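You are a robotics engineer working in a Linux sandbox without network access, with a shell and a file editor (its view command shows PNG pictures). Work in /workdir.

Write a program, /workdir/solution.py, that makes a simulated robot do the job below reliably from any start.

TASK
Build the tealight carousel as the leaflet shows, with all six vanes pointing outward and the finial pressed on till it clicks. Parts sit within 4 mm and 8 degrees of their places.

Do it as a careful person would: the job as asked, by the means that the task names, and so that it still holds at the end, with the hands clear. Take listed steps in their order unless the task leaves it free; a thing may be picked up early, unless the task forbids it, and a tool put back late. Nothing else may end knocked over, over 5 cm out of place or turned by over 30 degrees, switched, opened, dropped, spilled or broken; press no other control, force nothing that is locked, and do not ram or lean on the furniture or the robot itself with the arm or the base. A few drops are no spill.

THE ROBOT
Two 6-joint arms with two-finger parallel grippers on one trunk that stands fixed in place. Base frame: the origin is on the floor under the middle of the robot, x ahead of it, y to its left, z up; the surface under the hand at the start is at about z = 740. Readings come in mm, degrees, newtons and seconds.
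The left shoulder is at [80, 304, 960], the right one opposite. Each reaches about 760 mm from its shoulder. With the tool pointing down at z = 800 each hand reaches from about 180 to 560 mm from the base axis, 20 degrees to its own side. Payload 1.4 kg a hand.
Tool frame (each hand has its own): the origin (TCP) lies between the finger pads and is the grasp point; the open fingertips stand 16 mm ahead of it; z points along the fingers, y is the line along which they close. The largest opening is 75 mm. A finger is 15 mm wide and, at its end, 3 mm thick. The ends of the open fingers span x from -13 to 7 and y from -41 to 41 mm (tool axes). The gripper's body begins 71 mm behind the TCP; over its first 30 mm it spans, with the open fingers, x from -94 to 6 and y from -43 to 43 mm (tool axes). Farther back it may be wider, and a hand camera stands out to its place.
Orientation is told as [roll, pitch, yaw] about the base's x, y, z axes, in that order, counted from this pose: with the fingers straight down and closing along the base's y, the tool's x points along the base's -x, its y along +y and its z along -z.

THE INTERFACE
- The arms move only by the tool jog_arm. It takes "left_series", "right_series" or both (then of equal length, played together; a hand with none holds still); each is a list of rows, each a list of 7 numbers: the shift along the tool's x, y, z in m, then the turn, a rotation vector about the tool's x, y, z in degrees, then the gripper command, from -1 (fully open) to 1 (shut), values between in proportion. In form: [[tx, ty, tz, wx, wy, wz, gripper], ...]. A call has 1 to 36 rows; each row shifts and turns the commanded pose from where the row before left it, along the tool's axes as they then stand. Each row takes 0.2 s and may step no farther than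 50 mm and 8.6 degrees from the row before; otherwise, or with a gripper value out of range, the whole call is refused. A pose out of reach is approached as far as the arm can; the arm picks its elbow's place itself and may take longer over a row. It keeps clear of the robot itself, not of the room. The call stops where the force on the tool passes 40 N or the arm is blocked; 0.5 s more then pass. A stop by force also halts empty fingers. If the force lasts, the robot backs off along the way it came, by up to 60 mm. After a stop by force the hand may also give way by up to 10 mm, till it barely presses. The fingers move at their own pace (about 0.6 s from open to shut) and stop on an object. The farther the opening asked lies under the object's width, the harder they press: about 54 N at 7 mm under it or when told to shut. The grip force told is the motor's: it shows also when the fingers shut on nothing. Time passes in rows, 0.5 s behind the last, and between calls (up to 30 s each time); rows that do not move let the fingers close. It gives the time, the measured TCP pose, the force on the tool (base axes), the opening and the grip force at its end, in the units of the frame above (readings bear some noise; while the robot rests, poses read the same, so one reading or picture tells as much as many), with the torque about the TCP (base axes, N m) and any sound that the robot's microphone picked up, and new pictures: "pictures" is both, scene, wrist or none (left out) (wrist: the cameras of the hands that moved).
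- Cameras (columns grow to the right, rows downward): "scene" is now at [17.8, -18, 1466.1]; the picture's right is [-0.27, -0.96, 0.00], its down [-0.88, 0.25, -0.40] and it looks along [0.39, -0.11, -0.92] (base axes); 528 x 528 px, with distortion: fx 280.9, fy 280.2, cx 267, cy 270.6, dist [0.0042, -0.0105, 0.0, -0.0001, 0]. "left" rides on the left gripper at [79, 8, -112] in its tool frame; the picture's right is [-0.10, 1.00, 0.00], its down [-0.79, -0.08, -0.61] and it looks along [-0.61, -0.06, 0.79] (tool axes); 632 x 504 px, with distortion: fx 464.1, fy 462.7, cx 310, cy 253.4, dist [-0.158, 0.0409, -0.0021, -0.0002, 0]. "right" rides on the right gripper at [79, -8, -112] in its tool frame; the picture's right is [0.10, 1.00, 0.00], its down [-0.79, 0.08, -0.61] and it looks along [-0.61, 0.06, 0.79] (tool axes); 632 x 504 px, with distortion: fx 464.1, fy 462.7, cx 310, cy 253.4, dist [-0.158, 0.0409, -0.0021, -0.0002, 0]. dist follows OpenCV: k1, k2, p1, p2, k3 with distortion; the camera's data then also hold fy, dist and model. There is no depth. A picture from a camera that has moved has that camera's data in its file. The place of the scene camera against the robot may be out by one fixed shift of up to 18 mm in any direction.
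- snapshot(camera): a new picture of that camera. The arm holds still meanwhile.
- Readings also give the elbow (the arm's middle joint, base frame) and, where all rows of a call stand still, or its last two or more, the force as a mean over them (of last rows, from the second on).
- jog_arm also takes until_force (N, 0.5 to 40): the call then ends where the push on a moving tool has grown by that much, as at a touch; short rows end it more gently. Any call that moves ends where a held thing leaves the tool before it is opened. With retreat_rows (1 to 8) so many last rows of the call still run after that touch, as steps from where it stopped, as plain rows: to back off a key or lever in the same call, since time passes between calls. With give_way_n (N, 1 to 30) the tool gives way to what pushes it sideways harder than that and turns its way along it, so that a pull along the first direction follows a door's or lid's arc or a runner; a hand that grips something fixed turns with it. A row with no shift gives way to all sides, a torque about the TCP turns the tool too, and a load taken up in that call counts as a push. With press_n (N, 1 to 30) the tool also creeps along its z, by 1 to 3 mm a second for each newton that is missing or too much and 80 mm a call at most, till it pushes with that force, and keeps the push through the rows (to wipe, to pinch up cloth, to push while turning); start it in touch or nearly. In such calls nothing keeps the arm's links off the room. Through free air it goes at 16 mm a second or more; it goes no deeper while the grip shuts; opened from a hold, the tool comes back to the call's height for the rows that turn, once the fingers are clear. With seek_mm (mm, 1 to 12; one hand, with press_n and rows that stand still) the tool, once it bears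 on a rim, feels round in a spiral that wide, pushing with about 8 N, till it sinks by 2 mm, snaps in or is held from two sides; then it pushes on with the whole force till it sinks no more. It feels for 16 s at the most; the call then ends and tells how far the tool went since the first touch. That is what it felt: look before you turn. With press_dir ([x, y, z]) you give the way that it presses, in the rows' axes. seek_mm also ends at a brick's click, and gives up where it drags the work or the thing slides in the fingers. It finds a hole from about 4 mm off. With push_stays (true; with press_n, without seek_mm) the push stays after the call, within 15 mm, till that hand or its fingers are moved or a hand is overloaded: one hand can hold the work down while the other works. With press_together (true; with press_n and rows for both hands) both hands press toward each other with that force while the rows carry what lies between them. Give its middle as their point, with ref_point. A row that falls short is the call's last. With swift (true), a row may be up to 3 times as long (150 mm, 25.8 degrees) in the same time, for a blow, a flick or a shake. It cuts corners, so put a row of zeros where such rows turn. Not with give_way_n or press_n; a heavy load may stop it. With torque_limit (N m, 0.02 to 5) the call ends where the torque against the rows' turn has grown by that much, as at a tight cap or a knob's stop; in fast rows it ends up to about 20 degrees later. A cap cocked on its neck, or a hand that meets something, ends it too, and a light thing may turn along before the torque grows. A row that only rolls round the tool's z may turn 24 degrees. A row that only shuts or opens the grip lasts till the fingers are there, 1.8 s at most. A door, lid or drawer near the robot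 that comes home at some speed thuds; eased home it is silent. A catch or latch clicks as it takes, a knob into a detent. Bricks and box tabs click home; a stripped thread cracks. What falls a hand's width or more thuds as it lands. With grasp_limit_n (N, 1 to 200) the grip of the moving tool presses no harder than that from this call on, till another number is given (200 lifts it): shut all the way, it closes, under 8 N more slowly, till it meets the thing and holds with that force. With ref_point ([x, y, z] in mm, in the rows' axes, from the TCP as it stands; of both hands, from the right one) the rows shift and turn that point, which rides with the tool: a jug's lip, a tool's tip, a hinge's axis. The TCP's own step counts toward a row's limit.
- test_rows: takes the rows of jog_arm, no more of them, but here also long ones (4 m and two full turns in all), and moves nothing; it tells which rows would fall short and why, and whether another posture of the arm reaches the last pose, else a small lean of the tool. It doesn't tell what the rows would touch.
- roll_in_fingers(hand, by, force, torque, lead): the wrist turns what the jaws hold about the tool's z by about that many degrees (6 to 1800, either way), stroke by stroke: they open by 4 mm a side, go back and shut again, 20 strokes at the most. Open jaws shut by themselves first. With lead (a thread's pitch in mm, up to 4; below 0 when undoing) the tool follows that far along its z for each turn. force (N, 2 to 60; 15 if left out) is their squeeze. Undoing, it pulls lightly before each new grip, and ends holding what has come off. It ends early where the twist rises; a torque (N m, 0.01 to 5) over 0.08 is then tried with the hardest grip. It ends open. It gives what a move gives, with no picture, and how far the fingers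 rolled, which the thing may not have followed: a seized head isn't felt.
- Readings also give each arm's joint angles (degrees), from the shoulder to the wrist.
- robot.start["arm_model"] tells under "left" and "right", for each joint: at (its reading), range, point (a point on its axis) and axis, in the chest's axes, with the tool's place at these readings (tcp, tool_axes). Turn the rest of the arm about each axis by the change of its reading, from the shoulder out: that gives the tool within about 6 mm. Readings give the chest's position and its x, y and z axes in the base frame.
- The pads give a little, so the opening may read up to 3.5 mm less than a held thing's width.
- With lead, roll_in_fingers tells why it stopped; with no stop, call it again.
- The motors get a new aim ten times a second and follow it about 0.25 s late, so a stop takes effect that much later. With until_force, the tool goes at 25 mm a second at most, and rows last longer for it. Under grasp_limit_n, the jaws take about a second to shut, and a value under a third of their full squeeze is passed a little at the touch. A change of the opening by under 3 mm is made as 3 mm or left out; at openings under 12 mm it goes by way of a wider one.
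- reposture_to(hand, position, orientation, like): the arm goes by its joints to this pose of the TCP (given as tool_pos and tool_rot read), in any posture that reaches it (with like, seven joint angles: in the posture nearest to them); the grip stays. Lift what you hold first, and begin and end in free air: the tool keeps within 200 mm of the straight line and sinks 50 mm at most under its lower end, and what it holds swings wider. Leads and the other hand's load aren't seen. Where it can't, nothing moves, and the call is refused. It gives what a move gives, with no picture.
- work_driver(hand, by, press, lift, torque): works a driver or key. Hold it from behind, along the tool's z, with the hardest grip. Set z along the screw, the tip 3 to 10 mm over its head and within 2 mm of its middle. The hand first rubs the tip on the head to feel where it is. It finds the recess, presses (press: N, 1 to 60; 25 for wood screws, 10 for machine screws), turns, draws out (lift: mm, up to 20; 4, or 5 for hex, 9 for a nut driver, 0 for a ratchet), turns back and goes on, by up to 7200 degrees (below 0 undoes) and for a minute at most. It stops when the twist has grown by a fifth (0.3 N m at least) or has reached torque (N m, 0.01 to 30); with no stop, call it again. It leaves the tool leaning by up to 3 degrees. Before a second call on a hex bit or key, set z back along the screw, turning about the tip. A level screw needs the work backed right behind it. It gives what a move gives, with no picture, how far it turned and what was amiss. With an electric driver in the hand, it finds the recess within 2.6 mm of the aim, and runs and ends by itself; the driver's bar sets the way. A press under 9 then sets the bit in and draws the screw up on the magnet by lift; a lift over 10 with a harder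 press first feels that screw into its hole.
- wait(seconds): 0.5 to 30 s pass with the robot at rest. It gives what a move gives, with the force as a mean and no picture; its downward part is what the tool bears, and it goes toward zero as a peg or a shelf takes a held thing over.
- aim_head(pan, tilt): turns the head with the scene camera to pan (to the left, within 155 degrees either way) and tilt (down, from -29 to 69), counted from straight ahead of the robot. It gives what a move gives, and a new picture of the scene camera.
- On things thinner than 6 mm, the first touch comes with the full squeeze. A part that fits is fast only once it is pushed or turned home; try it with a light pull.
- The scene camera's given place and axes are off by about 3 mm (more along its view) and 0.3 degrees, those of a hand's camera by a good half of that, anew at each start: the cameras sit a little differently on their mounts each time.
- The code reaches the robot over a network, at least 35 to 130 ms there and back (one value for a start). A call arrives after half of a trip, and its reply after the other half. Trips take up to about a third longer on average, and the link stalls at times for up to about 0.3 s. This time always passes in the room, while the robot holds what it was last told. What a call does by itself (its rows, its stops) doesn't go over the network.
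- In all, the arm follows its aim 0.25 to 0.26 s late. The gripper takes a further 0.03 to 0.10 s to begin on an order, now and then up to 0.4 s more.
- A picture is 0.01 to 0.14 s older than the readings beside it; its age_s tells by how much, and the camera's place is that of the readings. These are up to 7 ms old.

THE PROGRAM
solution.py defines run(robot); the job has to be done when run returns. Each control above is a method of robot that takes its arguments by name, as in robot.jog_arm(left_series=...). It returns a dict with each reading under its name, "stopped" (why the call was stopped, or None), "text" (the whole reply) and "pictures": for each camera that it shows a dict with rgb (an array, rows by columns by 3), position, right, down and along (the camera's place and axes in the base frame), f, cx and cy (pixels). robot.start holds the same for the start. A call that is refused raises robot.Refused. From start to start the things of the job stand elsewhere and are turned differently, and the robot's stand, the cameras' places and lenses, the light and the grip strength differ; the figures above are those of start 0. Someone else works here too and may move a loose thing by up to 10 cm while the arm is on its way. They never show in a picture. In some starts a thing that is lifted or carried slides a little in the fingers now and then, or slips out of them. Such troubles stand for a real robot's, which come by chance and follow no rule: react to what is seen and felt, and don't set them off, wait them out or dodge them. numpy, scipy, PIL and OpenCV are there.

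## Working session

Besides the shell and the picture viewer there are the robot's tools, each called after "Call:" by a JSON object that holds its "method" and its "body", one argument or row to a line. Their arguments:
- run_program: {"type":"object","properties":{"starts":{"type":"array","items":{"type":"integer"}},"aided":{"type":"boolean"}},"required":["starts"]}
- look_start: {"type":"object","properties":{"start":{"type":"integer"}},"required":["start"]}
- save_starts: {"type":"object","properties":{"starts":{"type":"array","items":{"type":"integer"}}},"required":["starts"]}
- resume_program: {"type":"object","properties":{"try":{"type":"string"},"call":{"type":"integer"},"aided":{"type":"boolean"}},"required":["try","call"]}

Start 0 reads:
time: 0.0
left_tool_pos: [311.7, 364.8, 973.6]
left_tool_rot: [0.0, 1.1, 0.7]
left_wrist_force: [0.1, 0.3, -0.2]
left_ft_torque: [0.0, 0.02, 0.01]
left_opening: 75.1
left_gripper_force: 0.1
left_joint angles: [-12.3, 7.6, 0.0, 98.1, 75.3, 90.3, -11.6]
left_elbow: [114.0, 312.0, 1222.1]
right_tool_pos: [273.7, -363.5, 1005.2]
right_tool_rot: [0.1, -0.1, 1.2]
right_wrist_force: [0.6, 0.6, 0.4]
right_ft_torque: [0.02, -0.02, 0.0]
right_opening: 75.1
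right_gripper_force: 0.1
right_joint angles: [-13.7, -1.4, 0.0, 100.3, 81.1, 89.9, -15.0]
right_elbow: [72.8, -303.2, 1224.1]
chest position: [0.1, -0.1, 960.0]
chest axes: [[1.0, 0.0, 0.0], [0.0, 1.0, 0.0], [0.0, 0.0, 1.0]]
head pan, tilt: [-15.7, 66.4]
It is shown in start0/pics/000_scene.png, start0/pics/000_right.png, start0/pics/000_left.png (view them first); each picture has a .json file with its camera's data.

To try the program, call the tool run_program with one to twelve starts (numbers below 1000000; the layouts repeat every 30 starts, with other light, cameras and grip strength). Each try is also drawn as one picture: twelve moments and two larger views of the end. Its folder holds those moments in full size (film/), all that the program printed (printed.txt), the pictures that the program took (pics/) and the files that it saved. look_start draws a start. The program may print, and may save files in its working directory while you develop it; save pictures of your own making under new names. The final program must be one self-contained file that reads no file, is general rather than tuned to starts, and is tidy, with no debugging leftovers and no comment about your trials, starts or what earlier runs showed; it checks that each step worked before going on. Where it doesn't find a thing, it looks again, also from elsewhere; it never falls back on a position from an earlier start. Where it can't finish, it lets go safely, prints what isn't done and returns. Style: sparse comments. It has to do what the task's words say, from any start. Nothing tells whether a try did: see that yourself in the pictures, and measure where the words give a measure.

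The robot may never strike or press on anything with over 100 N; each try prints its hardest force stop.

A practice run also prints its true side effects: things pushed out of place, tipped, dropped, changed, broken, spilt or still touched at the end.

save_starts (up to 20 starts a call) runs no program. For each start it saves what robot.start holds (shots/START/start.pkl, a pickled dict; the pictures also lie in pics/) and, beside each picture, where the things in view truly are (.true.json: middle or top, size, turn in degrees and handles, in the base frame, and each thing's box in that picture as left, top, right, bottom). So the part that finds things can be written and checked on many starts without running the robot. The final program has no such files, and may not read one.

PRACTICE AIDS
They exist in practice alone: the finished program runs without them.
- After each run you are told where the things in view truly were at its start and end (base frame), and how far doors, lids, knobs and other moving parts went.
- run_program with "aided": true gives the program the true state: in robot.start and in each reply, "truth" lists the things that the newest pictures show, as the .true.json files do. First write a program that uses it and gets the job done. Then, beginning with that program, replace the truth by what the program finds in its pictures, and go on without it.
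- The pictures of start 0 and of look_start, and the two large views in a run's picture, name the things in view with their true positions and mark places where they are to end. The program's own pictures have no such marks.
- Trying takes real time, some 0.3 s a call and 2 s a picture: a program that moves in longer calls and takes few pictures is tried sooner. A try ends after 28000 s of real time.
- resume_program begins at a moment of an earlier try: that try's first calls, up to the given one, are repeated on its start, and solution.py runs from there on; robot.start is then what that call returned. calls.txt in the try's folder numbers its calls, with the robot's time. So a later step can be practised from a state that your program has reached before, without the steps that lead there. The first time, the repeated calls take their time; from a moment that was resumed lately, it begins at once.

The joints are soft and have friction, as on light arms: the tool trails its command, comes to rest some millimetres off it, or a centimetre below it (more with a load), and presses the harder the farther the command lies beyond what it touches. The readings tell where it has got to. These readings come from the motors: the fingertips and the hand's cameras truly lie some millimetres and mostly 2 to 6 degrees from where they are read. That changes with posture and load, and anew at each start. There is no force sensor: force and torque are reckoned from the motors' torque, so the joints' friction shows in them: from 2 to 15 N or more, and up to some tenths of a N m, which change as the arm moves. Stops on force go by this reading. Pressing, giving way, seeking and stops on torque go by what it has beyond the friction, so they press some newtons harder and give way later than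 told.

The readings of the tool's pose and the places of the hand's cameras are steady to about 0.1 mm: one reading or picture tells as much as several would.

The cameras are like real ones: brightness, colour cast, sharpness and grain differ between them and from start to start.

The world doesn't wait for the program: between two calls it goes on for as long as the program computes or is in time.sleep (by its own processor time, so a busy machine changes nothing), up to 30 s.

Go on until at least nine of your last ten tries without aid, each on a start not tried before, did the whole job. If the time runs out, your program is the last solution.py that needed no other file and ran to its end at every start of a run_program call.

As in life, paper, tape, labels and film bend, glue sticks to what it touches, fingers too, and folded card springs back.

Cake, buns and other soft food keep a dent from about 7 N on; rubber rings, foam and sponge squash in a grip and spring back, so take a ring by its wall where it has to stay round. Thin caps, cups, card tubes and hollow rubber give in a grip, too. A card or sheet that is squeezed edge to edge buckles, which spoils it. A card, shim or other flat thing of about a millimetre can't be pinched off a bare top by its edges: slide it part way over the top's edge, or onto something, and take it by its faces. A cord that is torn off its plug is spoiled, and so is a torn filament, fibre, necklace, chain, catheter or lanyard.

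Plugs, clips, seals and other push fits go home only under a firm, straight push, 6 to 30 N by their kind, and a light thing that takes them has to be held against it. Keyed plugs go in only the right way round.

```bash
cd /workdir; ls -laR . | head -50; for f in start0/pics/*.json; do echo $f; cat $f; echo; done; nproc; free -g; python3 -V
```

```text
.:
total 16
drwxr-xr-x  4 agent agent 4096 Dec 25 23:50 .
drwxr-xr-x 22 root  root  4096 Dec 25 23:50 ..
drwxr-xr-x  2 agent agent 4096 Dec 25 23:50 pics
drwxr-xr-x  3 agent agent 4096 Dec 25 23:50 start0

./pics:
total 8
drwxr-xr-x 2 agent agent 4096 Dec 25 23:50 .
drwxr-xr-x 4 agent agent 4096 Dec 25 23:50 ..

./start0:
total 12
drwxr-xr-x 3 agent agent 4096 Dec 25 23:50 .
drwxr-xr-x 4 agent agent 4096 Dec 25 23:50 ..
drwxr-xr-x 2 agent agent 4096 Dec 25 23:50 pics

./start0/pics:
total 1236
drwxr-xr-x 2 agent agent   4096 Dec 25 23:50 .
drwxr-xr-x 3 agent agent   4096 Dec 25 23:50 ..
-rw-r--r-- 1 agent agent    275 Jan  1  1970 000_left.json
-rw-r--r-- 1 agent agent 350014 Jan  1  1970 000_left.png
-rw-r--r-- 1 agent agent    276 Jan  1  1970 000_right.json
-rw-r--r-- 1 agent agent 453880 Jan  1  1970 000_right.png
-rw-r--r-- 1 agent agent    271 Jan  1  1970 000_scene.json
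-rw-r--r-- 1 agent agent 437721 Jan  1  1970 000_scene.png
start0/pics/000_left.json
{"position": [234.4, 371.9, 1086.7], "right": [0.086, 0.9963, -0.0013], "down": [0.8001, -0.0682, 0.5961], "along": [0.5938, -0.0523, -0.803], "f": 464.1, "cx": 310.0, "cy": 253.4, "fy": 462.7, "dist": [-0.158, 0.0409, -0.0021, -0.0002, 0], "model": "radial", "age_s": 0.034}
start0/pics/000_right.json
{"position": [195.4, -372.8, 1117.2], "right": [-0.1188, 0.9929, 0.0006], "down": [0.7852, 0.0936, 0.6122], "along": [0.6078, 0.0731, -0.7907], "f": 464.1, "cx": 310.0, "cy": 253.4, "fy": 462.7, "dist": [-0.158, 0.0409, -0.0021, -0.0002, 0], "model": "radial", "age_s": 0.045}
start0/pics/000_scene.json
{"position": [17.8, -18.0, 1466.1], "right": [-0.2708, -0.9626, 0.0], "down": [-0.882, 0.2481, -0.4007], "along": [0.3857, -0.1085, -0.9162], "f": 280.9, "cx": 267.0, "cy": 270.6, "fy": 280.2, "dist": [0.0042, -0.0105, 0.0, -0.0001, 0], "model": "radial", "age_s": 0.023}
2
               total        used        free      shared  buff/cache   available
Mem:               3           0           3           0           0           3
Swap:              0           0           0
Python 3.13.15
```

View /workdir/start0/pics/000_scene.png

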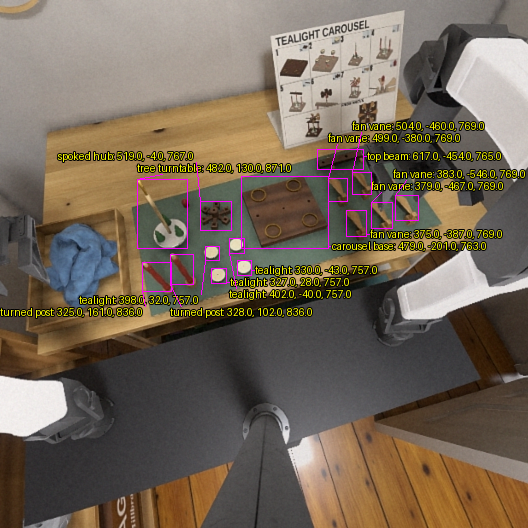

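View /workdir/start0/pics/000_right.png

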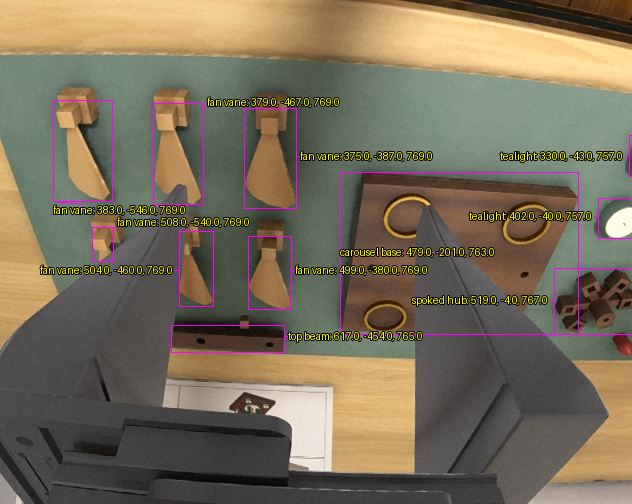

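View /workdir/start0/pics/000_left.png

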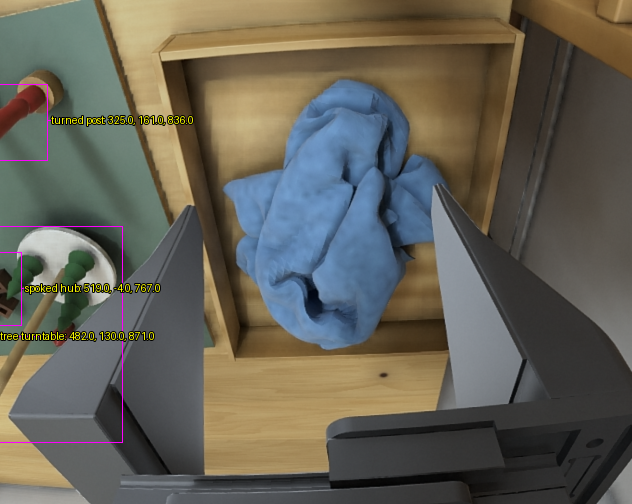

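Call:
{"method": "save_starts", "body": {
  "starts": [0,1,2,3,4,5,6,7,8,9,10,11,12,13,14,15,16,17,18,19]
}}

```text
shots/0: start.pkl, pics/000_scene.true.json, pics/000_right.true.json, pics/000_left.true.json
shots/1: start.pkl, pics/000_scene.true.json, pics/000_right.true.json, pics/000_left.true.json
shots/2: start.pkl, pics/000_scene.true.json, pics/000_right.true.json, pics/000_left.true.json
shots/3: start.pkl, pics/000_scene.true.json, pics/000_right.true.json, pics/000_left.true.json
shots/4: start.pkl, pics/000_scene.true.json, pics/000_right.true.json, pics/000_left.true.json
shots/5: start.pkl, pics/000_scene.true.json, pics/000_right.true.json, pics/000_left.true.json
shots/6: start.pkl, pics/000_scene.true.json, pics/000_right.true.json, pics/000_left.true.json
shots/7: start.pkl, pics/000_scene.true.json, pics/000_right.true.json, pics/000_left.true.json
shots/8: start.pkl, pics/000_scene.true.json, pics/000_right.true.json, pics/000_left.true.json
shots/9: start.pkl, pics/000_scene.true.json, pics/000_right.true.json, pics/000_left.true.json
shots/10: start.pkl, pics/000_scene.true.json, pics/000_right.true.json, pics/000_left.true.json
shots/11: start.pkl, pics/000_scene.true.json, pics/000_right.true.json, pics/000_left.true.json
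shots/12: start.pkl, pics/000_scene.true.json, pics/000_right.true.json, pics/000_left.true.json
shots/13: start.pkl, pics/000_scene.true.json, pics/000_right.true.json, pics/000_left.true.json
shots/14: start.pkl, pics/000_scene.true.json, pics/000_right.true.json, pics/000_left.true.json
shots/15: start.pkl, pics/000_scene.true.json, pics/000_right.true.json, pics/000_left.true.json
shots/16: start.pkl, pics/000_scene.true.json, pics/000_right.true.json, pics/000_left.true.json
shots/17: start.pkl, pics/000_scene.true.json, pics/000_right.true.json, pics/000_left.true.json
shots/18: start.pkl, pics/000_scene.true.json, pics/000_right.true.json, pics/000_left.true.json
shots/19: start.pkl, pics/000_scene.true.json, pics/000_right.true.json, pics/000_left.true.json
```

Call:
{"method": "save_starts", "body": {
  "starts": [20,21,22,23,24,25,26,27,28,29]
}}

```text
shots/20: start.pkl, pics/000_scene.true.json, pics/000_right.true.json, pics/000_left.true.json
shots/21: start.pkl, pics/000_scene.true.json, pics/000_right.true.json, pics/000_left.true.json
shots/22: start.pkl, pics/000_scene.true.json, pics/000_right.true.json, pics/000_left.true.json
shots/23: start.pkl, pics/000_scene.true.json, pics/000_right.true.json, pics/000_left.true.json
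shots/24: start.pkl, pics/000_scene.true.json, pics/000_right.true.json, pics/000_left.true.json
shots/25: start.pkl, pics/000_scene.true.json, pics/000_right.true.json, pics/000_left.true.json
shots/26: start.pkl, pics/000_scene.true.json, pics/000_right.true.json, pics/000_left.true.json
shots/27: start.pkl, pics/000_scene.true.json, pics/000_right.true.json, pics/000_left.true.json
shots/28: start.pkl, pics/000_scene.true.json, pics/000_right.true.json, pics/000_left.true.json
shots/29: start.pkl, pics/000_scene.true.json, pics/000_right.true.json, pics/000_left.true.json
```

```bash
cd /workdir; ls shots/0 shots/0/pics; cat shots/0/pics/000_scene.true.json; echo; python3 -c "
import pickle
d=pickle.load(open('shots/0/start.pkl','rb'))
for k,v in d.items():
    if k=='pictures':
        for c,p in v.items(): print(c,{a:(b.shape if hasattr(b,'shape') else b) for a,b in p.items()})
    else: print(k,':',v)
"; pip list 2>/dev/null
```

```text
shots/0:
pics
start.pkl

shots/0/pics:
000_left.json
000_left.png
000_left.true.json
000_right.json
000_right.png
000_right.true.json
000_scene.json
000_scene.png
000_scene.true.json
{"time_s": 0.0, "things": [{"name": "carousel base", "centre": [479.0, -201.0, 763.0], "size": [200.0, 190.0, 28.0], "yaw": -87.0, "tilt": 0, "foot_top_z": [749.0, 777.0], "box": [241, 176, 328, 248]}, {"name": "tree turntable", "centre": [482.0, 130.0, 871.0], "size": [92.0, 92.0, 238.0], "yaw": -87.0, "tilt": 0, "foot_top_z": [752.0, 990.0], "box": [137, 179, 187, 248]}, {"name": "tealight", "centre": [330.0, -43.0, 757.0], "size": [38.0, 38.0, 16.0], "yaw": -87.0, "tilt": 0, "foot_top_z": [749.0, 765.0], "box": [237, 260, 251, 275]}, {"name": "tealight", "centre": [327.0, 28.0, 757.0], "size": [38.0, 38.0, 16.0], "yaw": -87.0, "tilt": 0, "foot_top_z":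 [749.0, 765.0], "box": [211, 268, 226, 283]}, {"name": "tealight", "centre": [402.0, -40.0, 757.0], "size": [38.0, 38.0, 16.0], "yaw": -87.0, "tilt": 0, "foot_top_z": [749.0, 765.0], "box": [229, 238, 244, 253]}, {"name": "tealight", "centre": [398.0, 32.0, 757.0], "size": [38.0, 38.0, 16.0], "yaw": -87.0, "tilt": 0, "foot_top_z": [749.0, 765.0], "box": [205, 246, 219, 260]}, {"name": "turned post", "centre": [328.0, 102.0, 836.0], "size": [16.0, 16.0, 168.0], "yaw": -87.0, "tilt": 0, "foot_top_z": [752.0, 920.0], "box": [170, 254, 193, 284]}, {"name": "turned post", "centre": [325.0, 161.0, 836.0], "size": [16.0, 16.0, 168.0], "yaw": -87.0, "tilt": 0, "foot_top_z": [752.0, 920.0], "box": [142, 262, 171, 291]}, {"name": "top beam", "centre": [617.0, -454.0, 765.0], "size": [192.0, 26.0, 12.0], "yaw": -87.0, "tilt": 0, "foot_top_z": [759.0, 771.0], "box": [317, 149, 363, 169]}, {"name": "spoked hub", "centre": [519.0, -4.0, 767.0], "size": [90.0, 87.0, 36.0], "yaw": -77.0, "tilt": 0, "foot_top_z": [749.0, 785.0], "box": [200, 201, 231, 230]}, {"name": "fan vane", "centre": [375.0, -387.0, 769.0], "size": [86.0, 47.0, 39.0], "yaw": 3.0, "tilt": 3, "foot_top_z": [747.0, 791.0], "box": [346, 210, 366, 236]}, {"name": "fan vane", "centre": [379.0, -467.0, 769.0], "size": [86.0, 47.0, 39.0], "yaw": 3.0, "tilt": 3, "foot_top_z": [747.0, 791.0], "box": [371, 202, 392, 228]}, {"name": "fan vane", "centre": [383.0, -546.0, 769.0], "size": [86.0, 47.0, 39.0], "yaw": 3.0, "tilt": 3, "foot_top_z": [747.0, 791.0], "box": [395, 195, 418, 220]}, {"name": "fan vane", "centre": [499.0, -380.0, 769.0], "size": [86.0, 47.0, 39.0], "yaw": 3.0, "tilt": 3, "foot_top_z": [747.0, 791.0], "box": [328, 178, 347, 201]}, {"name": "fan vane", "centre": [504.0, -460.0, 769.0], "size": [86.0, 47.0, 39.0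], "yaw": 3.0, "tilt": 3, "foot_top_z": [747.0, 791.0], "box": [352, 172, 371, 194]}, {"name": "fan vane", "centre": [508.0, -540.0, 769.0], "size": [86.0, 47.0, 39.0], "yaw": 3.0, "tilt": 3, "foot_top_z": [747.0, 791.0]}]}
stopped : None
text : time: 0.0
left_tool_pos: [311.7, 364.8, 973.6]
left_tool_rot: [0.0, 1.1, 0.7]
left_wrist_force: [0.1, 0.3, -0.2]
left_ft_torque: [0.0, 0.02, 0.01]
left_opening: 75.1
left_gripper_force: 0.1
left_joint angles: [-12.3, 7.6, 0.0, 98.1, 75.3, 90.3, -11.6]
left_elbow: [114.0, 312.0, 1222.1]
right_tool_pos: [273.7, -363.5, 1005.2]
right_tool_rot: [0.1, -0.1, 1.2]
right_wrist_force: [0.6, 0.6, 0.4]
right_ft_torque: [0.02, -0.02, 0.0]
right_opening: 75.1
right_gripper_force: 0.1
right_joint angles: [-13.7, -1.4, 0.0, 100.3, 81.1, 89.9, -15.0]
right_elbow: [72.8, -303.2, 1224.1]
chest position: [0.1, -0.1, 960.0]
chest axes: [[1.0, 0.0, 0.0], [0.0, 1.0, 0.0], [0.0, 0.0, 1.0]]
head pan, tilt: [-15.7, 66.4]
time : 0.0
left_tool_pos : [311.7, 364.8, 973.6]
left_tool_rot : [0.0, 1.1, 0.7]
left_wrist_force : [0.1, 0.3, -0.2]
left_ft_torque : [0.0, 0.02, 0.01]
left_opening : 75.1
left_gripper_force : 0.1
left_joint angles : [-12.3, 7.6, 0.0, 98.1, 75.3, 90.3, -11.6]
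left_elbow : [114.0, 312.0, 1222.1]
right_tool_pos : [273.7, -363.5, 1005.2]
right_tool_rot : [0.1, -0.1, 1.2]
right_wrist_force : [0.6, 0.6, 0.4]
right_ft_torque : [0.02, -0.02, 0.0]
right_opening : 75.1
right_gripper_force : 0.1
right_joint angles : [-13.7, -1.4, 0.0, 100.3, 81.1, 89.9, -15.0]
right_elbow : [72.8, -303.2, 1224.1]
chest position : [0.1, -0.1, 960.0]
chest axes : [[1.0, 0.0, 0.0], [0.0, 1.0, 0.0], [0.0, 0.0, 1.0]]
head pan, tilt : [-15.7, 66.4]
scene {'position': (3,), 'right': (3,), 'down': (3,), 'along': (3,), 'f': 280.9, 'cx': 267.0, 'cy': 270.6, 'fy': 280.2, 'dist': (5,), 'model': 'radial', 'age_s': 0.023, 'rgb': (528, 528, 3)}
right {'position': (3,), 'right': (3,), 'down': (3,), 'along': (3,), 'f': 464.1, 'cx': 310.0, 'cy': 253.4, 'fy': 462.7, 'dist': (5,), 'model': 'radial', 'age_s': 0.045, 'rgb': (504, 632, 3)}
left {'position': (3,), 'right': (3,), 'down': (3,), 'along': (3,), 'f': 464.1, 'cx': 310.0, 'cy': 253.4, 'fy': 462.7, 'dist': (5,), 'model': 'radial', 'age_s': 0.034, 'rgb': (504, 632, 3)}
arm_model : {'left': {'at': [-12.33, 7.63, 0.0, 98.1, 75.31, 90.26, -11.64], 'range': [[-148.0, 173.0], [-88.0, 118.0], [0.0, 0.0], [2.0, 175.0], [-88.0, 88.0], [2.0, 178.0], [-118.0, 118.0]], 'point': [[60.0, 300.0, -40.9], [79.5, 304.2, 0.0], [79.5, 304.2, 0.0], [113.8, 311.7, 261.7], [360.1, 365.5, 253.0], [397.3, 373.7, 178.3], [358.1, 365.3, 143.7]], 'axis': [[0.0, 0.0, -1.0], [-0.2135, 0.9769, 0.0], [0.0, 0.0, 0.0], [-0.2135, 0.9769, 0.0], [-0.2135, 0.9769, 0.0], [0.9768, 0.2134, -0.0181], [0.0187, -0.0005, 0.9998]], 'slides': [False, False, False, False, False, False, False], 'tcp': [311.7, 364.8, 13.6], 'tool_axes': [[-0.9998, -0.012, 0.0187], [-0.012, 0.9999, 0.0007], [-0.0187, 0.0005, -0.9998]]}, 'right': {'at': [-13.72, -1.43, 0.0, 100.26, 81.09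, 89.92, -14.96], 'range': [[-148.0, 173.0], [-88.0, 118.0], [0.0, 0.0], [2.0, 175.0], [-88.0, 88.0], [2.0, 178.0], [-118.0, 118.0]], 'point': [[60.0, -300.0, -40.9], [79.4, -304.7, 0.0], [79.4, -304.7, 0.0], [73.0, -303.2, 263.9], [317.1, -362.8, 285.6], [355.6, -372.2, 211.7], [317.3, -362.8, 176.3]], 'axis': [[0.0, 0.0, 1.0], [0.2372, 0.9715, 0.0], [0.0, 0.0, 0.0], [0.2372, 0.9715, 0.0], [0.2372, 0.9715, 0.0], [-0.9715, 0.2372, -0.0015], [0.0018, 0.001, -1.0]], 'slides': [False, False, False, False, False, False, False], 'tcp': [273.6, -363.6, 45.2], 'tool_axes': [[-0.9998, -0.0216, -0.0018], [-0.0216, 0.9998, 0.001], [0.0018, 0.001, -1.0]]}}
```

```bash
cd /workdir; python3 -c "
import numpy, scipy, cv2, PIL; print(numpy.__version__, scipy.__version__, cv2.__version__, PIL.__version__)
try:
    import matplotlib; print(matplotlib.__version__)
except Exception as e: print(e)
"; mkdir -p my; python3 -c "
import pickle,cv2,numpy as np
ims=[]
for s in range(30):
    d=pickle.load(open(f'shots/{s}/start.pkl','rb'))
    ims.append(d['pictures']['scene']['rgb'][:,:,::-1])
for k in range(5):
    rows=[np.hstack(ims[k*6+r*3:k*6+r*3+3]) for r in range(2)]
    cv2.imwrite(f'my/sheet{k}.png',np.vstack(rows))
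im=ims[0]
cv2.imwrite('my/s0_zoom.png',cv2.resize(im[0:330,120:440],None,fx=4,fy=4,interpolation=cv2.INTER_CUBIC))
"
```

```text
2.3.5 1.16.1 4.12.0 12.3.0
No module named 'matplotlib'
```

View /workdir/my/s0_zoom.png

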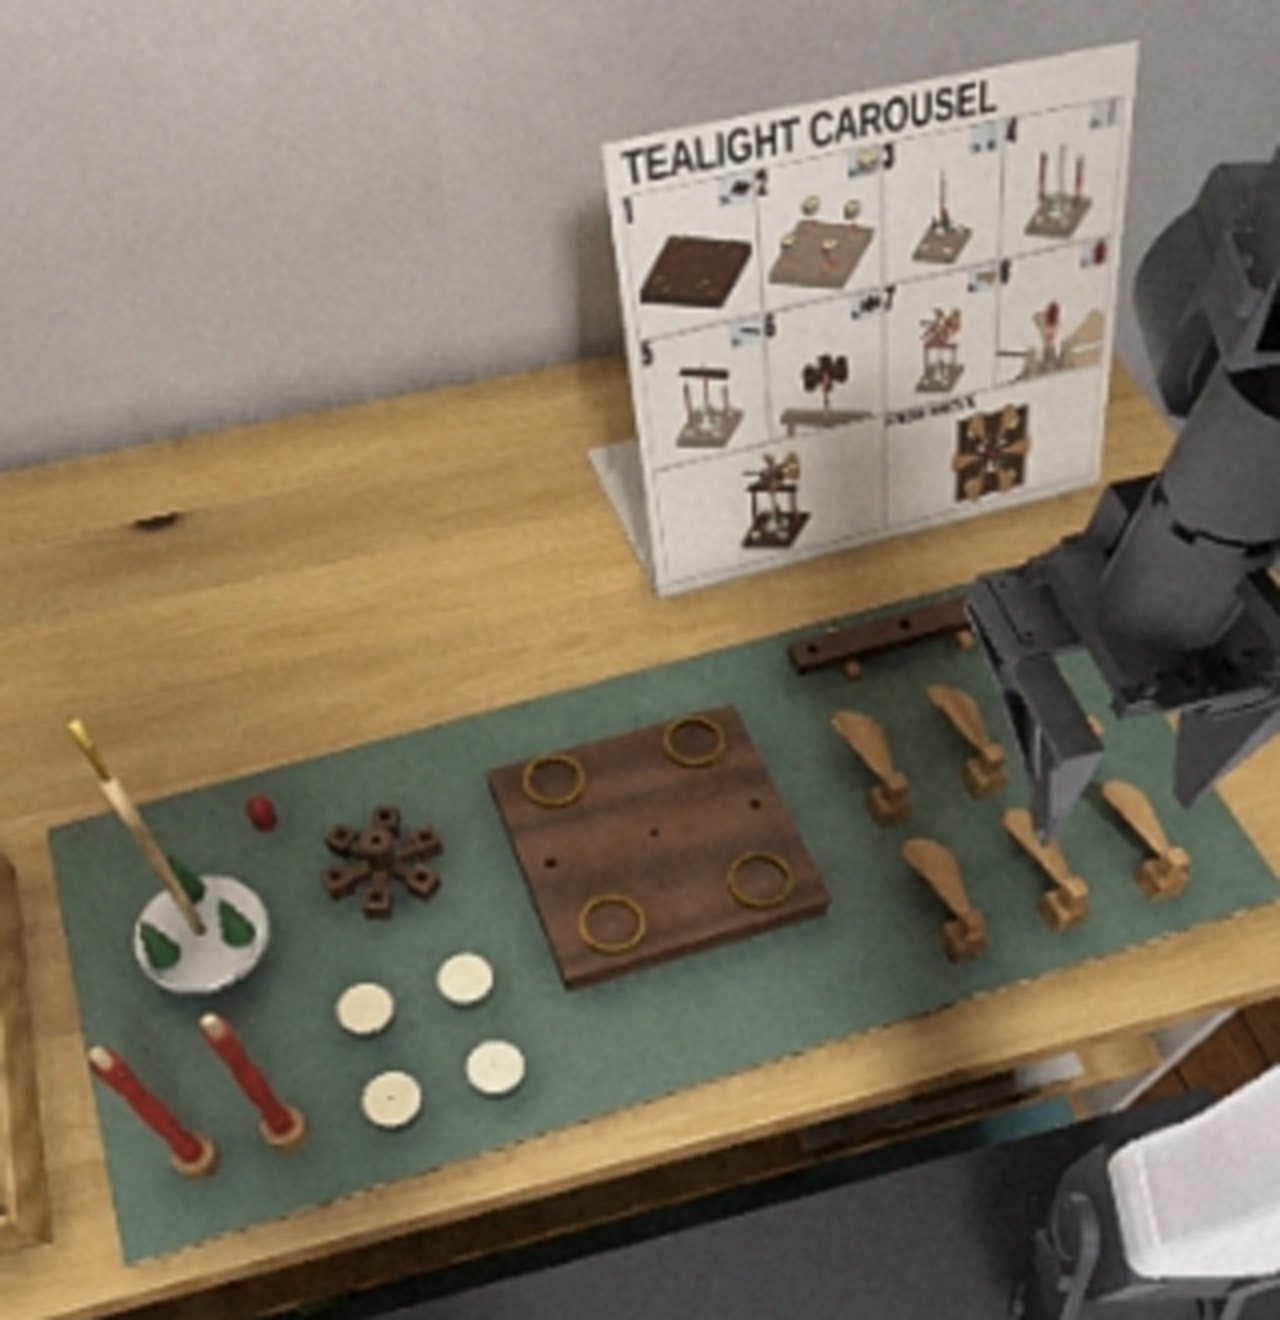

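View /workdir/my/sheet0.png

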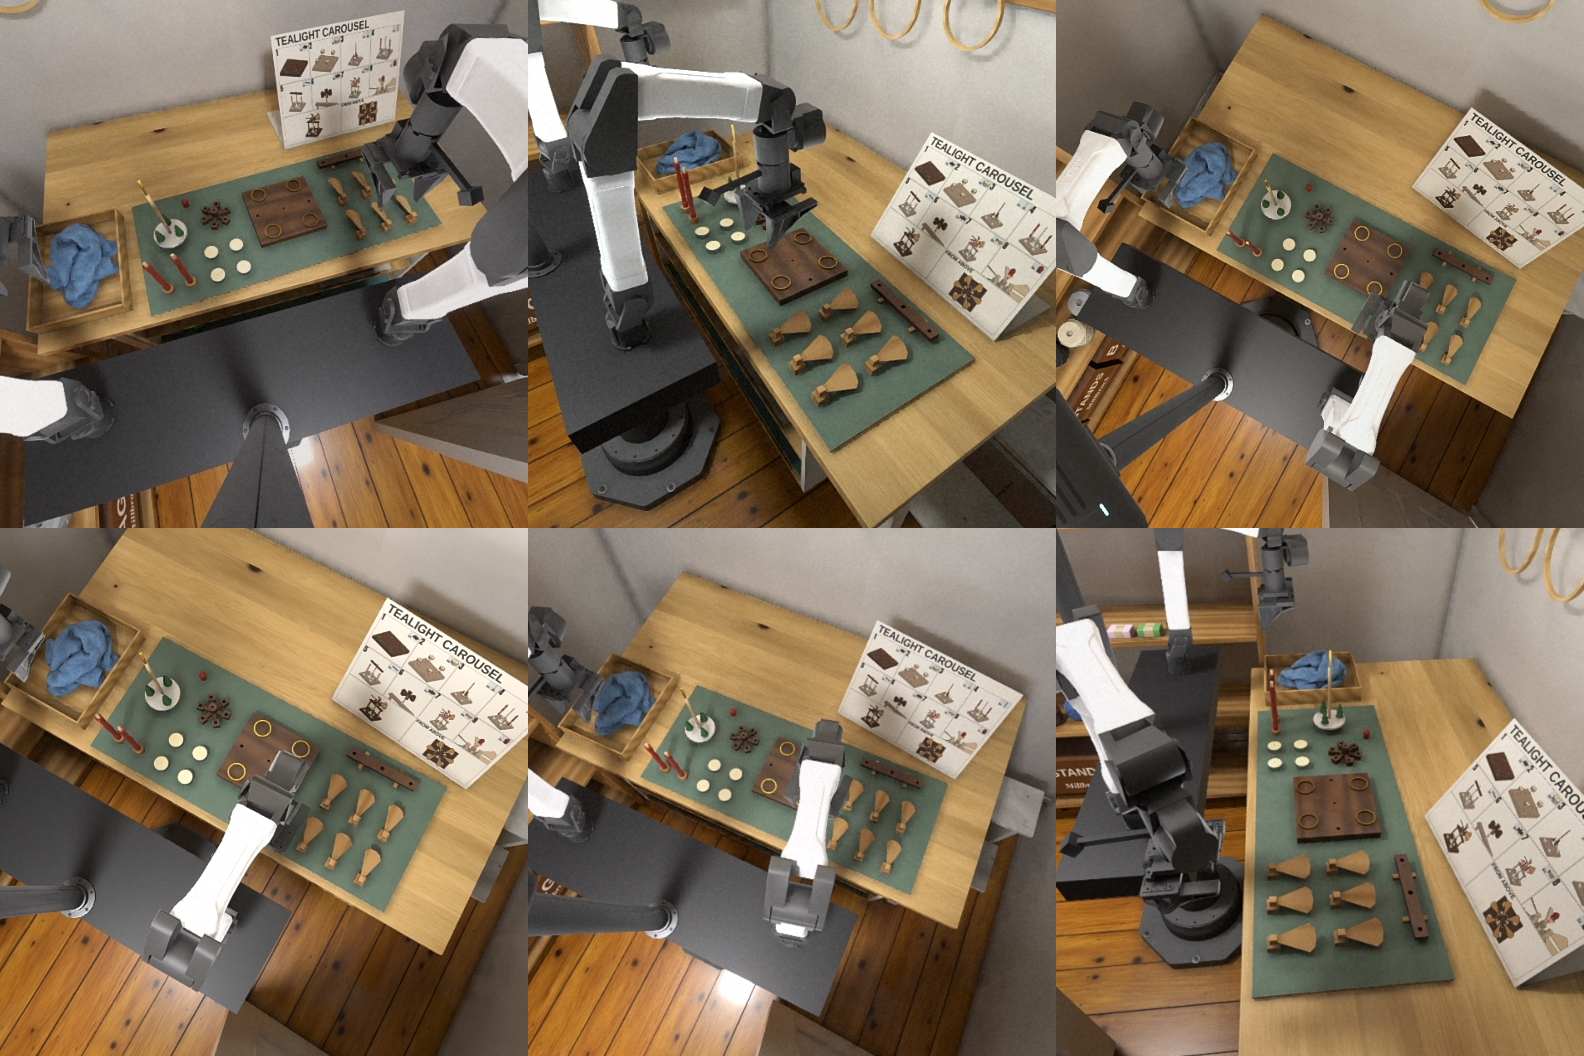

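```bash
cd /workdir; cat > my/tab.py <<'E'
import json,pickle,numpy as np
for s in range(30):
    d=pickle.load(open(f'shots/{s}/start.pkl','rb'))
    th={}
    for c in ['scene','left','right']:
        for t in json.load(open(f'shots/{s}/pics/000_{c}.true.json'))['things']:
            th[(t['name'],tuple(t['centre']))]=t
    b=[t for t in th.values() if t['name']=='carousel base']
    p=d['pictures']['scene']
    print(s,'cam',np.round(p['position']),'f',p['f'],p['rgb'].shape,'wr',d['pictures']['left']['f'],d['pictures']['left']['rgb'].shape,d['pictures']['left']['model'],'head',d.get('head pan, tilt'),'chest',d['chest position'], 'L',d['left_tool_pos'],'R',d['right_tool_pos'])
    if not b: print('nobase'); continue
    b=b[0]; a=np.radians(b['yaw']+90); R=np.array([[np.cos(a),-np.sin(a)],[np.sin(a),np.cos(a)]])
    print('   base',b['centre'],b['yaw'])
    out=''
    for k,t in sorted(th.items()):
        if t is b: continue
        q=R.T@(np.array(t['centre'][:2])-b['centre'][:2])
        out+=f" {t['name'].split()[-1][:4]}({q[0]:.0f},{q[1]:.0f},{t['centre'][2]-b['centre'][2]:.0f};{t['yaw']-b['yaw']:.0f})"
    print('  ',out)
E
python3 my/tab.py
```

```text
0 cam [  18.  -18. 1466.] f 280.9 (528, 528, 3) wr 464.1 (504, 632, 3) radial head [-15.7, 66.4] chest [0.1, -0.1, 960.0] L [311.7, 364.8, 973.6] R [273.7, -363.5, 1005.2]
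   base [479.0, -201.0, 763.0] -87.0
    vane(-114,-180,6;90) vane(-114,-260,6;90) vane(-114,-340,6;90) vane(11,-180,6;90) vane(11,-260,6;90) vane(11,-340,6;90) hub(50,195,4;10) teal(-140,237,-6;0) teal(-141,166,-6;0) teal(-69,237,-6;0) teal(-68,165,-6;0) beam(125,-260,2;0) turn(20,330,108;0) post(-135,370,73;0) post(-135,310,73;0)
1 cam [  38. -866. 1480.] f 426.5 (528, 528, 3) wr 464.1 (504, 632, 3) radial head None chest [-0.1, 0.1, 959.8] L [310.8, 363.8, 973.9] R [330.8, -295.1, 974.7]
   base [466.0, -201.0, 763.0] -91.0
    vane(-114,-340,6;90) vane(-113,-260,6;90) vane(-114,-180,6;90) vane(11,-340,6;90) vane(12,-260,6;90) vane(11,-180,6;90) hub(50,195,4;10) teal(-140,165,-6;0) teal(-140,237,-6;0) teal(-68,165,-6;0) teal(-68,237,-6;0) beam(125,-260,2;0) turn(19,329,108;0) post(-135,310,73;0) post(-135,370,73;0)
2 cam [ 251. -170. 1911.] f 376.1 (528, 528, 3) wr 464.1 (504, 632, 3) radial head None chest [0.0, 0.1, 960.1] L [311.3, 358.5, 973.4] R [261.2, -295.9, 973.8]
   base [460.0, -205.0, 763.0] -90.0
    vane(-113,-340,6;90) vane(-113,-260,6;90) vane(-113,-180,6;90) vane(12,-340,6;90) vane(12,-260,6;90) vane(12,-180,6;90) hub(50,195,4;10) teal(-140,165,-6;0) teal(-140,237,-6;0) teal(-68,165,-6;0) teal(-68,237,-6;0) beam(125,-260,2;0) turn(20,330,108;0) post(-135,310,73;0) post(-135,370,73;0)
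3 cam [ 192. -366. 1901.] f 456.1 (528, 528, 3) wr 464.1 (504, 632, 3) radial head None chest [0.0, 0.1, 960.0] L [313.1, 359.7, 975.6] R [265.3, -291.7, 974.0]
   base [460.0, -205.0, 763.0] -90.0
    vane(-113,-340,6;90) vane(-113,-260,6;90) vane(-113,-180,6;90) vane(12,-340,6;90) vane(12,-260,6;90) vane(12,-180,6;90) hub(50,195,4;10) teal(-140,165,-6;0) teal(-140,237,-6;0) teal(-68,165,-6;0) teal(-68,237,-6;0) beam(125,-260,2;0) turn(20,330,108;0) post(-135,310,73;0) post(-135,370,73;0)
4 cam [  73. -292. 1832.] f 380.4 (528, 528, 3) wr 464.1 (504, 632, 3) radial head None chest [0.1, -0.1, 960.2] L [297.3, 399.0, 1000.8] R [321.6, -228.9, 974.7]
   base [464.0, -127.0, 763.0] -89.0
    vane(-114,-179,6;90) vane(-115,-259,6;90) vane(-115,-339,6;90) vane(11,-179,6;90) vane(10,-259,6;90) vane(10,-339,6;90) hub(50,195,4;10) teal(-139,238,-6;0) teal(-139,166,-6;0) teal(-67,238,-6;0) teal(-67,166,-6;0) beam(123,-260,2;0) turn(22,331,108;0) post(-134,371,73;0) post(-134,311,73;0)
5 cam [ 359. -935. 1554.] f 449.2 (528, 528, 3) wr 464.1 (504, 632, 3) radial head None chest [0.1, -0.0, 960.0] L [312.1, 365.0, 973.2] R [171.5, -528.0, 972.4]
   base [463.0, -201.0, 763.0] -90.0
    vane(-115,-340,6;90) vane(-114,-260,6;90) vane(-114,-180,6;90) vane(10,-340,6;90) vane(11,-260,6;90) vane(11,-180,6;90) hub(51,195,4;10) teal(-139,165,-6;0) teal(-139,237,-6;0) teal(-67,165,-6;0) teal(-67,237,-6;0) beam(124,-261,2;0) turn(22,330,108;0) post(-133,310,73;0) post(-133,370,73;0)
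6 cam [ 277. -929. 1656.] f 495.6 (528, 528, 3) wr 464.1 (504, 632, 3) radial head None chest [0.1, -0.2, 960.0] L [273.1, -0.5, 978.7] R [169.8, -530.4, 1014.2]
   base [460.0, -205.0, 763.0] -90.0
    vane(-114,-340,6;90) vane(-114,-260,6;90) vane(-114,-180,6;90) vane(11,-340,6;90) vane(11,-260,6;90) vane(11,-180,6;90) hub(50,195,4;10) teal(-140,165,-6;0) teal(-140,237,-6;0) teal(-68,165,-6;0) teal(-68,237,-6;0) beam(125,-260,2;0) turn(20,330,108;0) post(-135,310,73;0) post(-135,370,73;0)
7 cam [  89. -406. 1927.] f 331.1 (528, 528, 3) wr 464.1 (504, 632, 3) radial head None chest [-0.1, -0.1, 960.0] L [311.9, 361.4, 972.6] R [337.5, -327.2, 974.4]
   base [460.0, -205.0, 763.0] -90.0
    vane(-114,-340,6;90) vane(-114,-260,6;90) vane(-114,-180,6;90) vane(11,-340,6;90) vane(11,-260,6;90) vane(11,-180,6;90) hub(50,195,4;10) teal(-140,165,-6;0) teal(-140,237,-6;0) teal(-68,165,-6;0) teal(-68,237,-6;0) beam(125,-260,2;0) turn(20,330,108;0) post(-135,310,73;0) post(-135,370,73;0)
8 cam [ 227. -490. 1879.] f 441.8 (528, 528, 3) wr 464.1 (504, 632, 3) radial head None chest [-0.2, 0.0, 960.0] L [312.0, 359.6, 972.3] R [255.4, -338.2, 973.7]
   base [460.0, -205.0, 763.0] -90.0
    vane(-113,-340,6;90) vane(-113,-260,6;90) vane(-113,-180,6;90) vane(12,-340,6;90) vane(12,-260,6;90) vane(12,-180,6;90) hub(50,195,4;10) teal(-140,165,-6;0) teal(-140,237,-6;0) teal(-68,165,-6;0) teal(-68,237,-6;0) beam(125,-260,2;0) turn(20,330,108;0) post(-135,310,73;0) post(-135,370,73;0)
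9 cam [ 333. -183. 1899.] f 363.9 (528, 528, 3) wr 464.1 (504, 632, 3) radial head None chest [0.1, 0.0, 960.0] L [304.7, 379.6, 973.3] R [308.2, -246.0, 1006.3]
   base [517.0, -187.0, 763.0] -89.0
    vane(-115,-179,6;90) vane(-116,-259,6;90) vane(-116,-339,6;90) vane(10,-179,6;90) vane(9,-259,6;90) vane(9,-339,6;90) hub(51,195,4;10) teal(-139,238,-6;0) teal(-139,166,-6;0) teal(-67,238,-6;0) teal(-67,166,-6;0) beam(122,-260,2;0) turn(22,331,108;0) post(-133,371,73;0) post(-133,311,73;0)
10 cam [  76. -611. 2104.] f 587.3 (528, 528, 3) wr 464.1 (504, 632, 3) radial head None chest [-0.1, 0.1, 960.0] L [272.1, -21.8, 978.8] R [277.1, -280.8, 974.6]
   base [460.0, -205.0, 763.0] -90.0
    vane(-113,-340,6;90) vane(-113,-260,6;90) vane(-113,-180,6;90) vane(12,-340,6;90) vane(12,-260,6;90) vane(12,-180,6;90) hub(50,195,4;10) teal(-140,165,-6;0) teal(-140,237,-6;0) teal(-68,165,-6;0) teal(-68,237,-6;0) beam(125,-260,2;0) turn(20,330,108;0) post(-135,310,73;0) post(-135,370,73;0)
11 cam [  -3. -160. 1875.] f 438.8 (528, 528, 3) wr 464.1 (504, 632, 3) radial head None chest [-0.1, 0.0, 960.1] L [312.1, 358.8, 975.8] R [280.3, -277.7, 974.7]
   base [460.0, -205.0, 763.0] -90.0
    vane(-113,-340,6;90) vane(-113,-260,6;90) vane(-113,-180,6;90) vane(12,-340,6;90) vane(12,-260,6;90) vane(12,-180,6;90) hub(50,195,4;10) teal(-140,165,-6;0) teal(-140,237,-6;0) teal(-68,165,-6;0) teal(-68,237,-6;0) beam(125,-260,2;0) turn(20,330,108;0) post(-135,310,73;0) post(-135,370,73;0)
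12 cam [ 170. -898. 1646.] f 513.7 (528, 528, 3) wr 464.1 (504, 632, 3) radial head None chest [0.1, -0.1, 960.1] L [304.9, 381.4, 972.2] R [263.0, -295.3, 1025.7]
   base [461.0, -165.0, 763.0] -91.0
    vane(-111,-340,6;90) vane(-111,-260,6;90) vane(-112,-180,6;90) vane(14,-340,6;90) vane(14,-260,6;90) vane(13,-180,6;90) fini(119,271,1;0) hub(50,196,4;10) teal(-141,165,-6;0) teal(-69,165,-6;0) teal(-69,237,-6;0) beam(127,-259,2;0) turn(18,330,108;0) post(-136,310,73;0) post(-136,370,73;0)
13 cam [ 234.  454. 1765.] f 635.4 (528, 528, 3) wr 464.1 (504, 632, 3) radial head None chest [-0.0, 0.1, 959.9] L [309.2, 372.3, 994.4] R [252.7, -299.5, 973.9]
   base [513.0, -204.0, 763.0] -90.0
    vane(-114,-339,6;90) vane(-114,-259,6;90) vane(-114,-179,6;90) vane(11,-340,6;90) vane(11,-260,6;90) vane(11,-180,6;90) hub(51,195,4;10) teal(-139,166,-6;0) teal(-139,238,-6;0) teal(-67,165,-6;0) teal(-67,237,-6;0) beam(124,-260,2;0) turn(22,330,108;0) post(-133,311,73;0) post(-133,371,73;0)
14 cam [ 275. -168. 1933.] f 402.2 (528, 528, 3) wr 464.1 (504, 632, 3) radial head None chest [0.1, -0.0, 960.1] L [311.4, 366.2, 973.4] R [175.2, -526.7, 1028.9]
   base [473.0, -198.0, 763.0] -89.0
    vane(-113,-180,6;90) vane(-113,-260,6;90) vane(-112,-340,6;90) vane(12,-179,6;90) vane(12,-259,6;90) vane(13,-339,6;90) hub(48,195,4;10) teal(-142,237,-6;0) teal(-141,164,-6;0) teal(-70,237,-6;0) teal(-69,165,-6;0) beam(125,-259,2;0) turn(18,331,108;0) post(-137,369,73;0) post(-137,309,73;0)
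15 cam [ 119.   40. 1917.] f 467.8 (528, 528, 3) wr 464.1 (504, 632, 3) radial head None chest [0.0, -0.0, 959.9] L [312.8, 359.3, 973.0] R [309.5, -388.5, 1008.5]
   base [460.0, -205.0, 763.0] -90.0
    vane(-114,-340,6;90) vane(-114,-260,6;90) vane(-114,-180,6;90) vane(11,-340,6;90) vane(11,-260,6;90) vane(11,-180,6;90) hub(50,195,4;10) teal(-140,165,-6;0) teal(-140,237,-6;0) teal(-68,165,-6;0) teal(-68,237,-6;0) beam(125,-260,2;0) turn(20,330,108;0) post(-135,310,73;0) post(-135,370,73;0)
16 cam [ 146.  195. 1896.] f 551.2 (528, 528, 3) wr 464.1 (504, 632, 3) radial head None chest [0.0, 0.1, 960.0] L [311.9, 365.8, 972.1] R [296.5, -339.8, 1005.8]
   base [471.0, -202.0, 763.0] -90.0
    vane(-112,-181,6;90) vane(-111,-341,6;90) vane(-111,-261,6;90) vane(13,-180,6;90) vane(14,-340,6;90) vane(14,-260,6;90) hub(49,196,4;10) teal(-142,236,-6;0) teal(-141,164,-6;0) teal(-70,237,-6;0) teal(-69,165,-6;0) beam(127,-259,2;0) turn(18,330,108;0) post(-138,369,73;0) post(-137,309,73;0)
17 cam [  255. -1036.  1963.] f 719.7 (528, 528, 3) wr 464.1 (504, 632, 3) radial head None chest [0.1, -0.0, 960.1] L [311.2, 361.2, 973.2] R [169.4, -528.6, 971.1]
   base [460.0, -205.0, 763.0] -90.0
    vane(-113,-340,6;90) vane(-113,-260,6;90) vane(-113,-180,6;90) vane(12,-340,6;90) vane(12,-260,6;90) vane(12,-180,6;90) hub(50,195,4;10) teal(-140,165,-6;0) teal(-140,237,-6;0) teal(-68,165,-6;0) teal(-68,237,-6;0) beam(125,-260,2;0) turn(20,330,108;0) post(-135,310,73;0) post(-135,370,73;0)
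18 cam [ -10. -277. 1912.] f 398.8 (528, 528, 3) wr 464.1 (504, 632, 3) radial head None chest [0.0, 0.1, 960.2] L [312.0, 360.4, 972.5] R [270.2, -287.8, 973.8]
   base [460.0, -205.0, 763.0] -90.0
    vane(-113,-340,6;90) vane(-113,-260,6;90) vane(-113,-180,6;90) vane(12,-340,6;90) vane(12,-260,6;90) vane(12,-180,6;90) hub(50,195,4;10) teal(-140,165,-6;0) teal(-140,237,-6;0) teal(-68,165,-6;0) teal(-68,237,-6;0) beam(125,-260,2;0) turn(20,330,108;0) post(-135,310,73;0) post(-135,370,73;0)
19 cam [ 271. -399. 1870.] f 439.9 (528, 528, 3) wr 464.1 (504, 632, 3) radial head None chest [0.1, 0.2, 959.8] L [273.0, 444.4, 997.1] R [339.4, -203.2, 975.0]
   base [470.0, -43.0, 763.0] -89.0
    vane(-113,-180,6;90) vane(-114,-260,6;90) vane(-113,-340,6;90) vane(12,-180,6;90) vane(11,-260,6;90) vane(12,-339,6;90) hub(49,195,4;10) teal(-140,237,-6;0) teal(-140,165,-6;0) teal(-68,237,-6;0) teal(-68,165,-6;0) beam(125,-259,2;0) turn(20,331,108;0) post(-136,370,73;0) post(-136,310,73;0)
20 cam [ 197. -279. 1806.] f 407.0 (528, 528, 3) wr 464.1 (504, 632, 3) radial head None chest [-0.1, -0.0, 960.0] L [271.4, 18.3, 976.9] R [287.1, -270.3, 974.8]
   base [411.0, -176.0, 763.0] -90.0
    vane(-113,-261,6;90) vane(-113,-181,6;90) vane(-112,-341,6;90) vane(12,-260,6;90) vane(12,-180,6;90) vane(13,-340,6;90) hub(50,195,4;10) teal(-140,164,-6;0) teal(-140,236,-6;0) teal(-68,164,-6;0) teal(-68,236,-6;0) beam(126,-260,2;0) turn(20,330,108;0) post(-135,309,73;0) post(-135,369,73;0)
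21 cam [ 201. -454. 1886.] f 407.0 (528, 528, 3) wr 464.1 (504, 632, 3) radial head None chest [0.2, 0.1, 960.1] L [310.8, 367.3, 969.3] R [298.6, -305.2, 973.5]
   base [470.0, -196.0, 763.0] -88.0
    vane(-115,-179,6;90) vane(-115,-259,6;90) vane(-116,-339,6;90) vane(10,-179,6;90) vane(10,-260,6;90) vane(9,-340,6;90) hub(51,195,4;10) teal(-139,238,-6;0) teal(-139,166,-6;0) teal(-67,237,-6;0) teal(-67,165,-6;0) beam(123,-260,2;0) turn(22,330,108;0) post(-133,371,73;0) post(-133,311,73;0)
22 cam [  86.  479. 1706.] f 516.4 (528, 528, 3) wr 464.1 (504, 632, 3) radial head None chest [0.2, -0.2, 959.9] L [301.8, 390.1, 971.6] R [305.7, -292.7, 1004.4]
   base [516.0, -165.0, 763.0] -90.0
    vane(-112,-181,6;90) vane(-111,-341,6;90) vane(-111,-261,6;90) vane(13,-180,6;90) vane(14,-340,6;90) vane(14,-260,6;90) hub(48,195,4;10) teal(-142,236,-6;0) teal(-141,164,-6;0) teal(-70,236,-6;0) teal(-69,164,-6;0) beam(127,-259,2;0) turn(17,330,108;0) post(-138,309,73;0) post(-138,369,73;0)
23 cam [  39. -144. 1924.] f 413.2 (528, 528, 3) wr 464.1 (504, 632, 3) radial head None chest [0.1, 0.1, 959.9] L [311.4, 365.0, 972.1] R [299.2, -331.8, 974.1]
   base [469.0, -198.0, 763.0] -90.0
    vane(-112,-341,6;90) vane(-112,-261,6;90) vane(-112,-181,6;90) vane(13,-340,6;90) vane(13,-260,6;90) vane(13,-180,6;90) hub(49,195,4;10) teal(-141,236,-6;0) teal(-140,164,-6;0) teal(-69,236,-6;0) teal(-68,164,-6;0) beam(126,-260,2;0) turn(19,330,108;0) post(-136,309,73;0) post(-136,369,73;0)
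24 cam [ 178. -953. 1554.] f 473.1 (528, 528, 3) wr 464.1 (504, 632, 3) radial head None chest [0.0, 0.1, 960.0] L [304.3, 383.7, 973.4] R [196.2, -525.9, 973.1]
   base [517.0, -179.0, 763.0] -90.0
    vane(-114,-340,6;90) vane(-114,-260,6;90) vane(-114,-180,6;90) vane(11,-340,6;90) vane(11,-260,6;90) vane(11,-180,6;90) fini(120,270,1;0) hub(50,195,4;10) teal(-140,237,-6;0) teal(-68,165,-6;0) teal(-68,237,-6;0) beam(124,-260,2;0) turn(20,330,108;0) post(-135,310,73;0) post(-135,370,73;0)
25 cam [ 155.   20. 1939.] f 448.2 (528, 528, 3) wr 464.1 (504, 632, 3) radial head None chest [-0.1, -0.1, 960.0] L [312.5, 358.5, 972.3] R [304.3, -398.7, 1022.7]
   base [462.0, -210.0, 763.0] -91.0
    vane(-112,-341,6;90) vane(-112,-261,6;90) vane(-113,-181,6;90) vane(13,-340,6;90) vane(13,-260,6;90) vane(12,-180,6;90) hub(50,195,4;10) teal(-140,165,-6;0) teal(-140,237,-6;0) teal(-68,165,-6;0) teal(-68,237,-6;0) beam(127,-260,2;0) turn(19,329,108;0) post(-135,310,73;0) post(-135,370,73;0)
26 cam [  68. -263. 1869.] f 481.1 (528, 528, 3) wr 464.1 (504, 632, 3) radial head None chest [-0.0, 0.2, 960.0] L [270.3, -15.5, 977.3] R [276.9, -280.2, 1006.2]
   base [457.0, -199.0, 763.0] -90.0
    vane(-114,-340,6;90) vane(-114,-260,6;90) vane(-114,-180,6;90) vane(11,-340,6;90) vane(11,-260,6;90) vane(11,-180,6;90) hub(50,195,4;10) teal(-140,165,-6;0) teal(-140,237,-6;0) teal(-68,165,-6;0) teal(-68,237,-6;0) beam(125,-260,2;0) turn(20,330,108;0) post(-135,310,73;0) post(-135,370,73;0)
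27 cam [ 119. -340. 1942.] f 322.8 (528, 528, 3) wr 464.1 (504, 632, 3) radial head None chest [0.1, -0.1, 960.0] L [312.5, 359.9, 975.8] R [293.2, -307.5, 1016.9]
   base [460.0, -205.0, 763.0] -90.0
    vane(-114,-340,6;90) vane(-114,-260,6;90) vane(-114,-180,6;90) vane(11,-340,6;90) vane(11,-260,6;90) vane(11,-180,6;90) hub(50,195,4;10) teal(-140,165,-6;0) teal(-140,237,-6;0) teal(-68,165,-6;0) teal(-68,237,-6;0) beam(125,-260,2;0) turn(20,330,108;0) post(-135,310,73;0) post(-135,370,73;0)
28 cam [ 138.  128. 1899.] f 515.0 (528, 528, 3) wr 464.1 (504, 632, 3) radial head None chest [-0.1, -0.2, 960.0] L [306.0, 378.5, 974.8] R [332.6, -366.8, 974.5]
   base [467.0, -171.0, 763.0] -90.0
    vane(-115,-339,6;90) vane(-115,-259,6;90) vane(-115,-179,6;90) vane(10,-340,6;90) vane(10,-260,6;90) vane(10,-180,6;90) hub(51,195,4;10) teal(-139,166,-6;0) teal(-139,238,-6;0) teal(-67,166,-6;0) teal(-67,238,-6;0) beam(123,-260,2;0) turn(21,330,108;0) post(-134,311,73;0) post(-133,371,73;0)
29 cam [ -26. -898. 1554.] f 409.8 (528, 528, 3) wr 464.1 (504, 632, 3) radial head None chest [-0.1, -0.0, 960.1] L [271.2, -13.2, 977.7] R [309.1, -299.4, 998.4]
   base [460.0, -205.0, 763.0] -90.0
    vane(-114,-340,6;90) vane(-114,-260,6;90) vane(-114,-180,6;90) vane(11,-340,6;90) vane(11,-260,6;90) vane(11,-180,6;90) hub(50,195,4;10) teal(-140,165,-6;0) teal(-140,237,-6;0) teal(-68,165,-6;0) teal(-68,237,-6;0) beam(125,-260,2;0) turn(20,330,108;0) post(-135,310,73;0) post(-135,370,73;0)
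```

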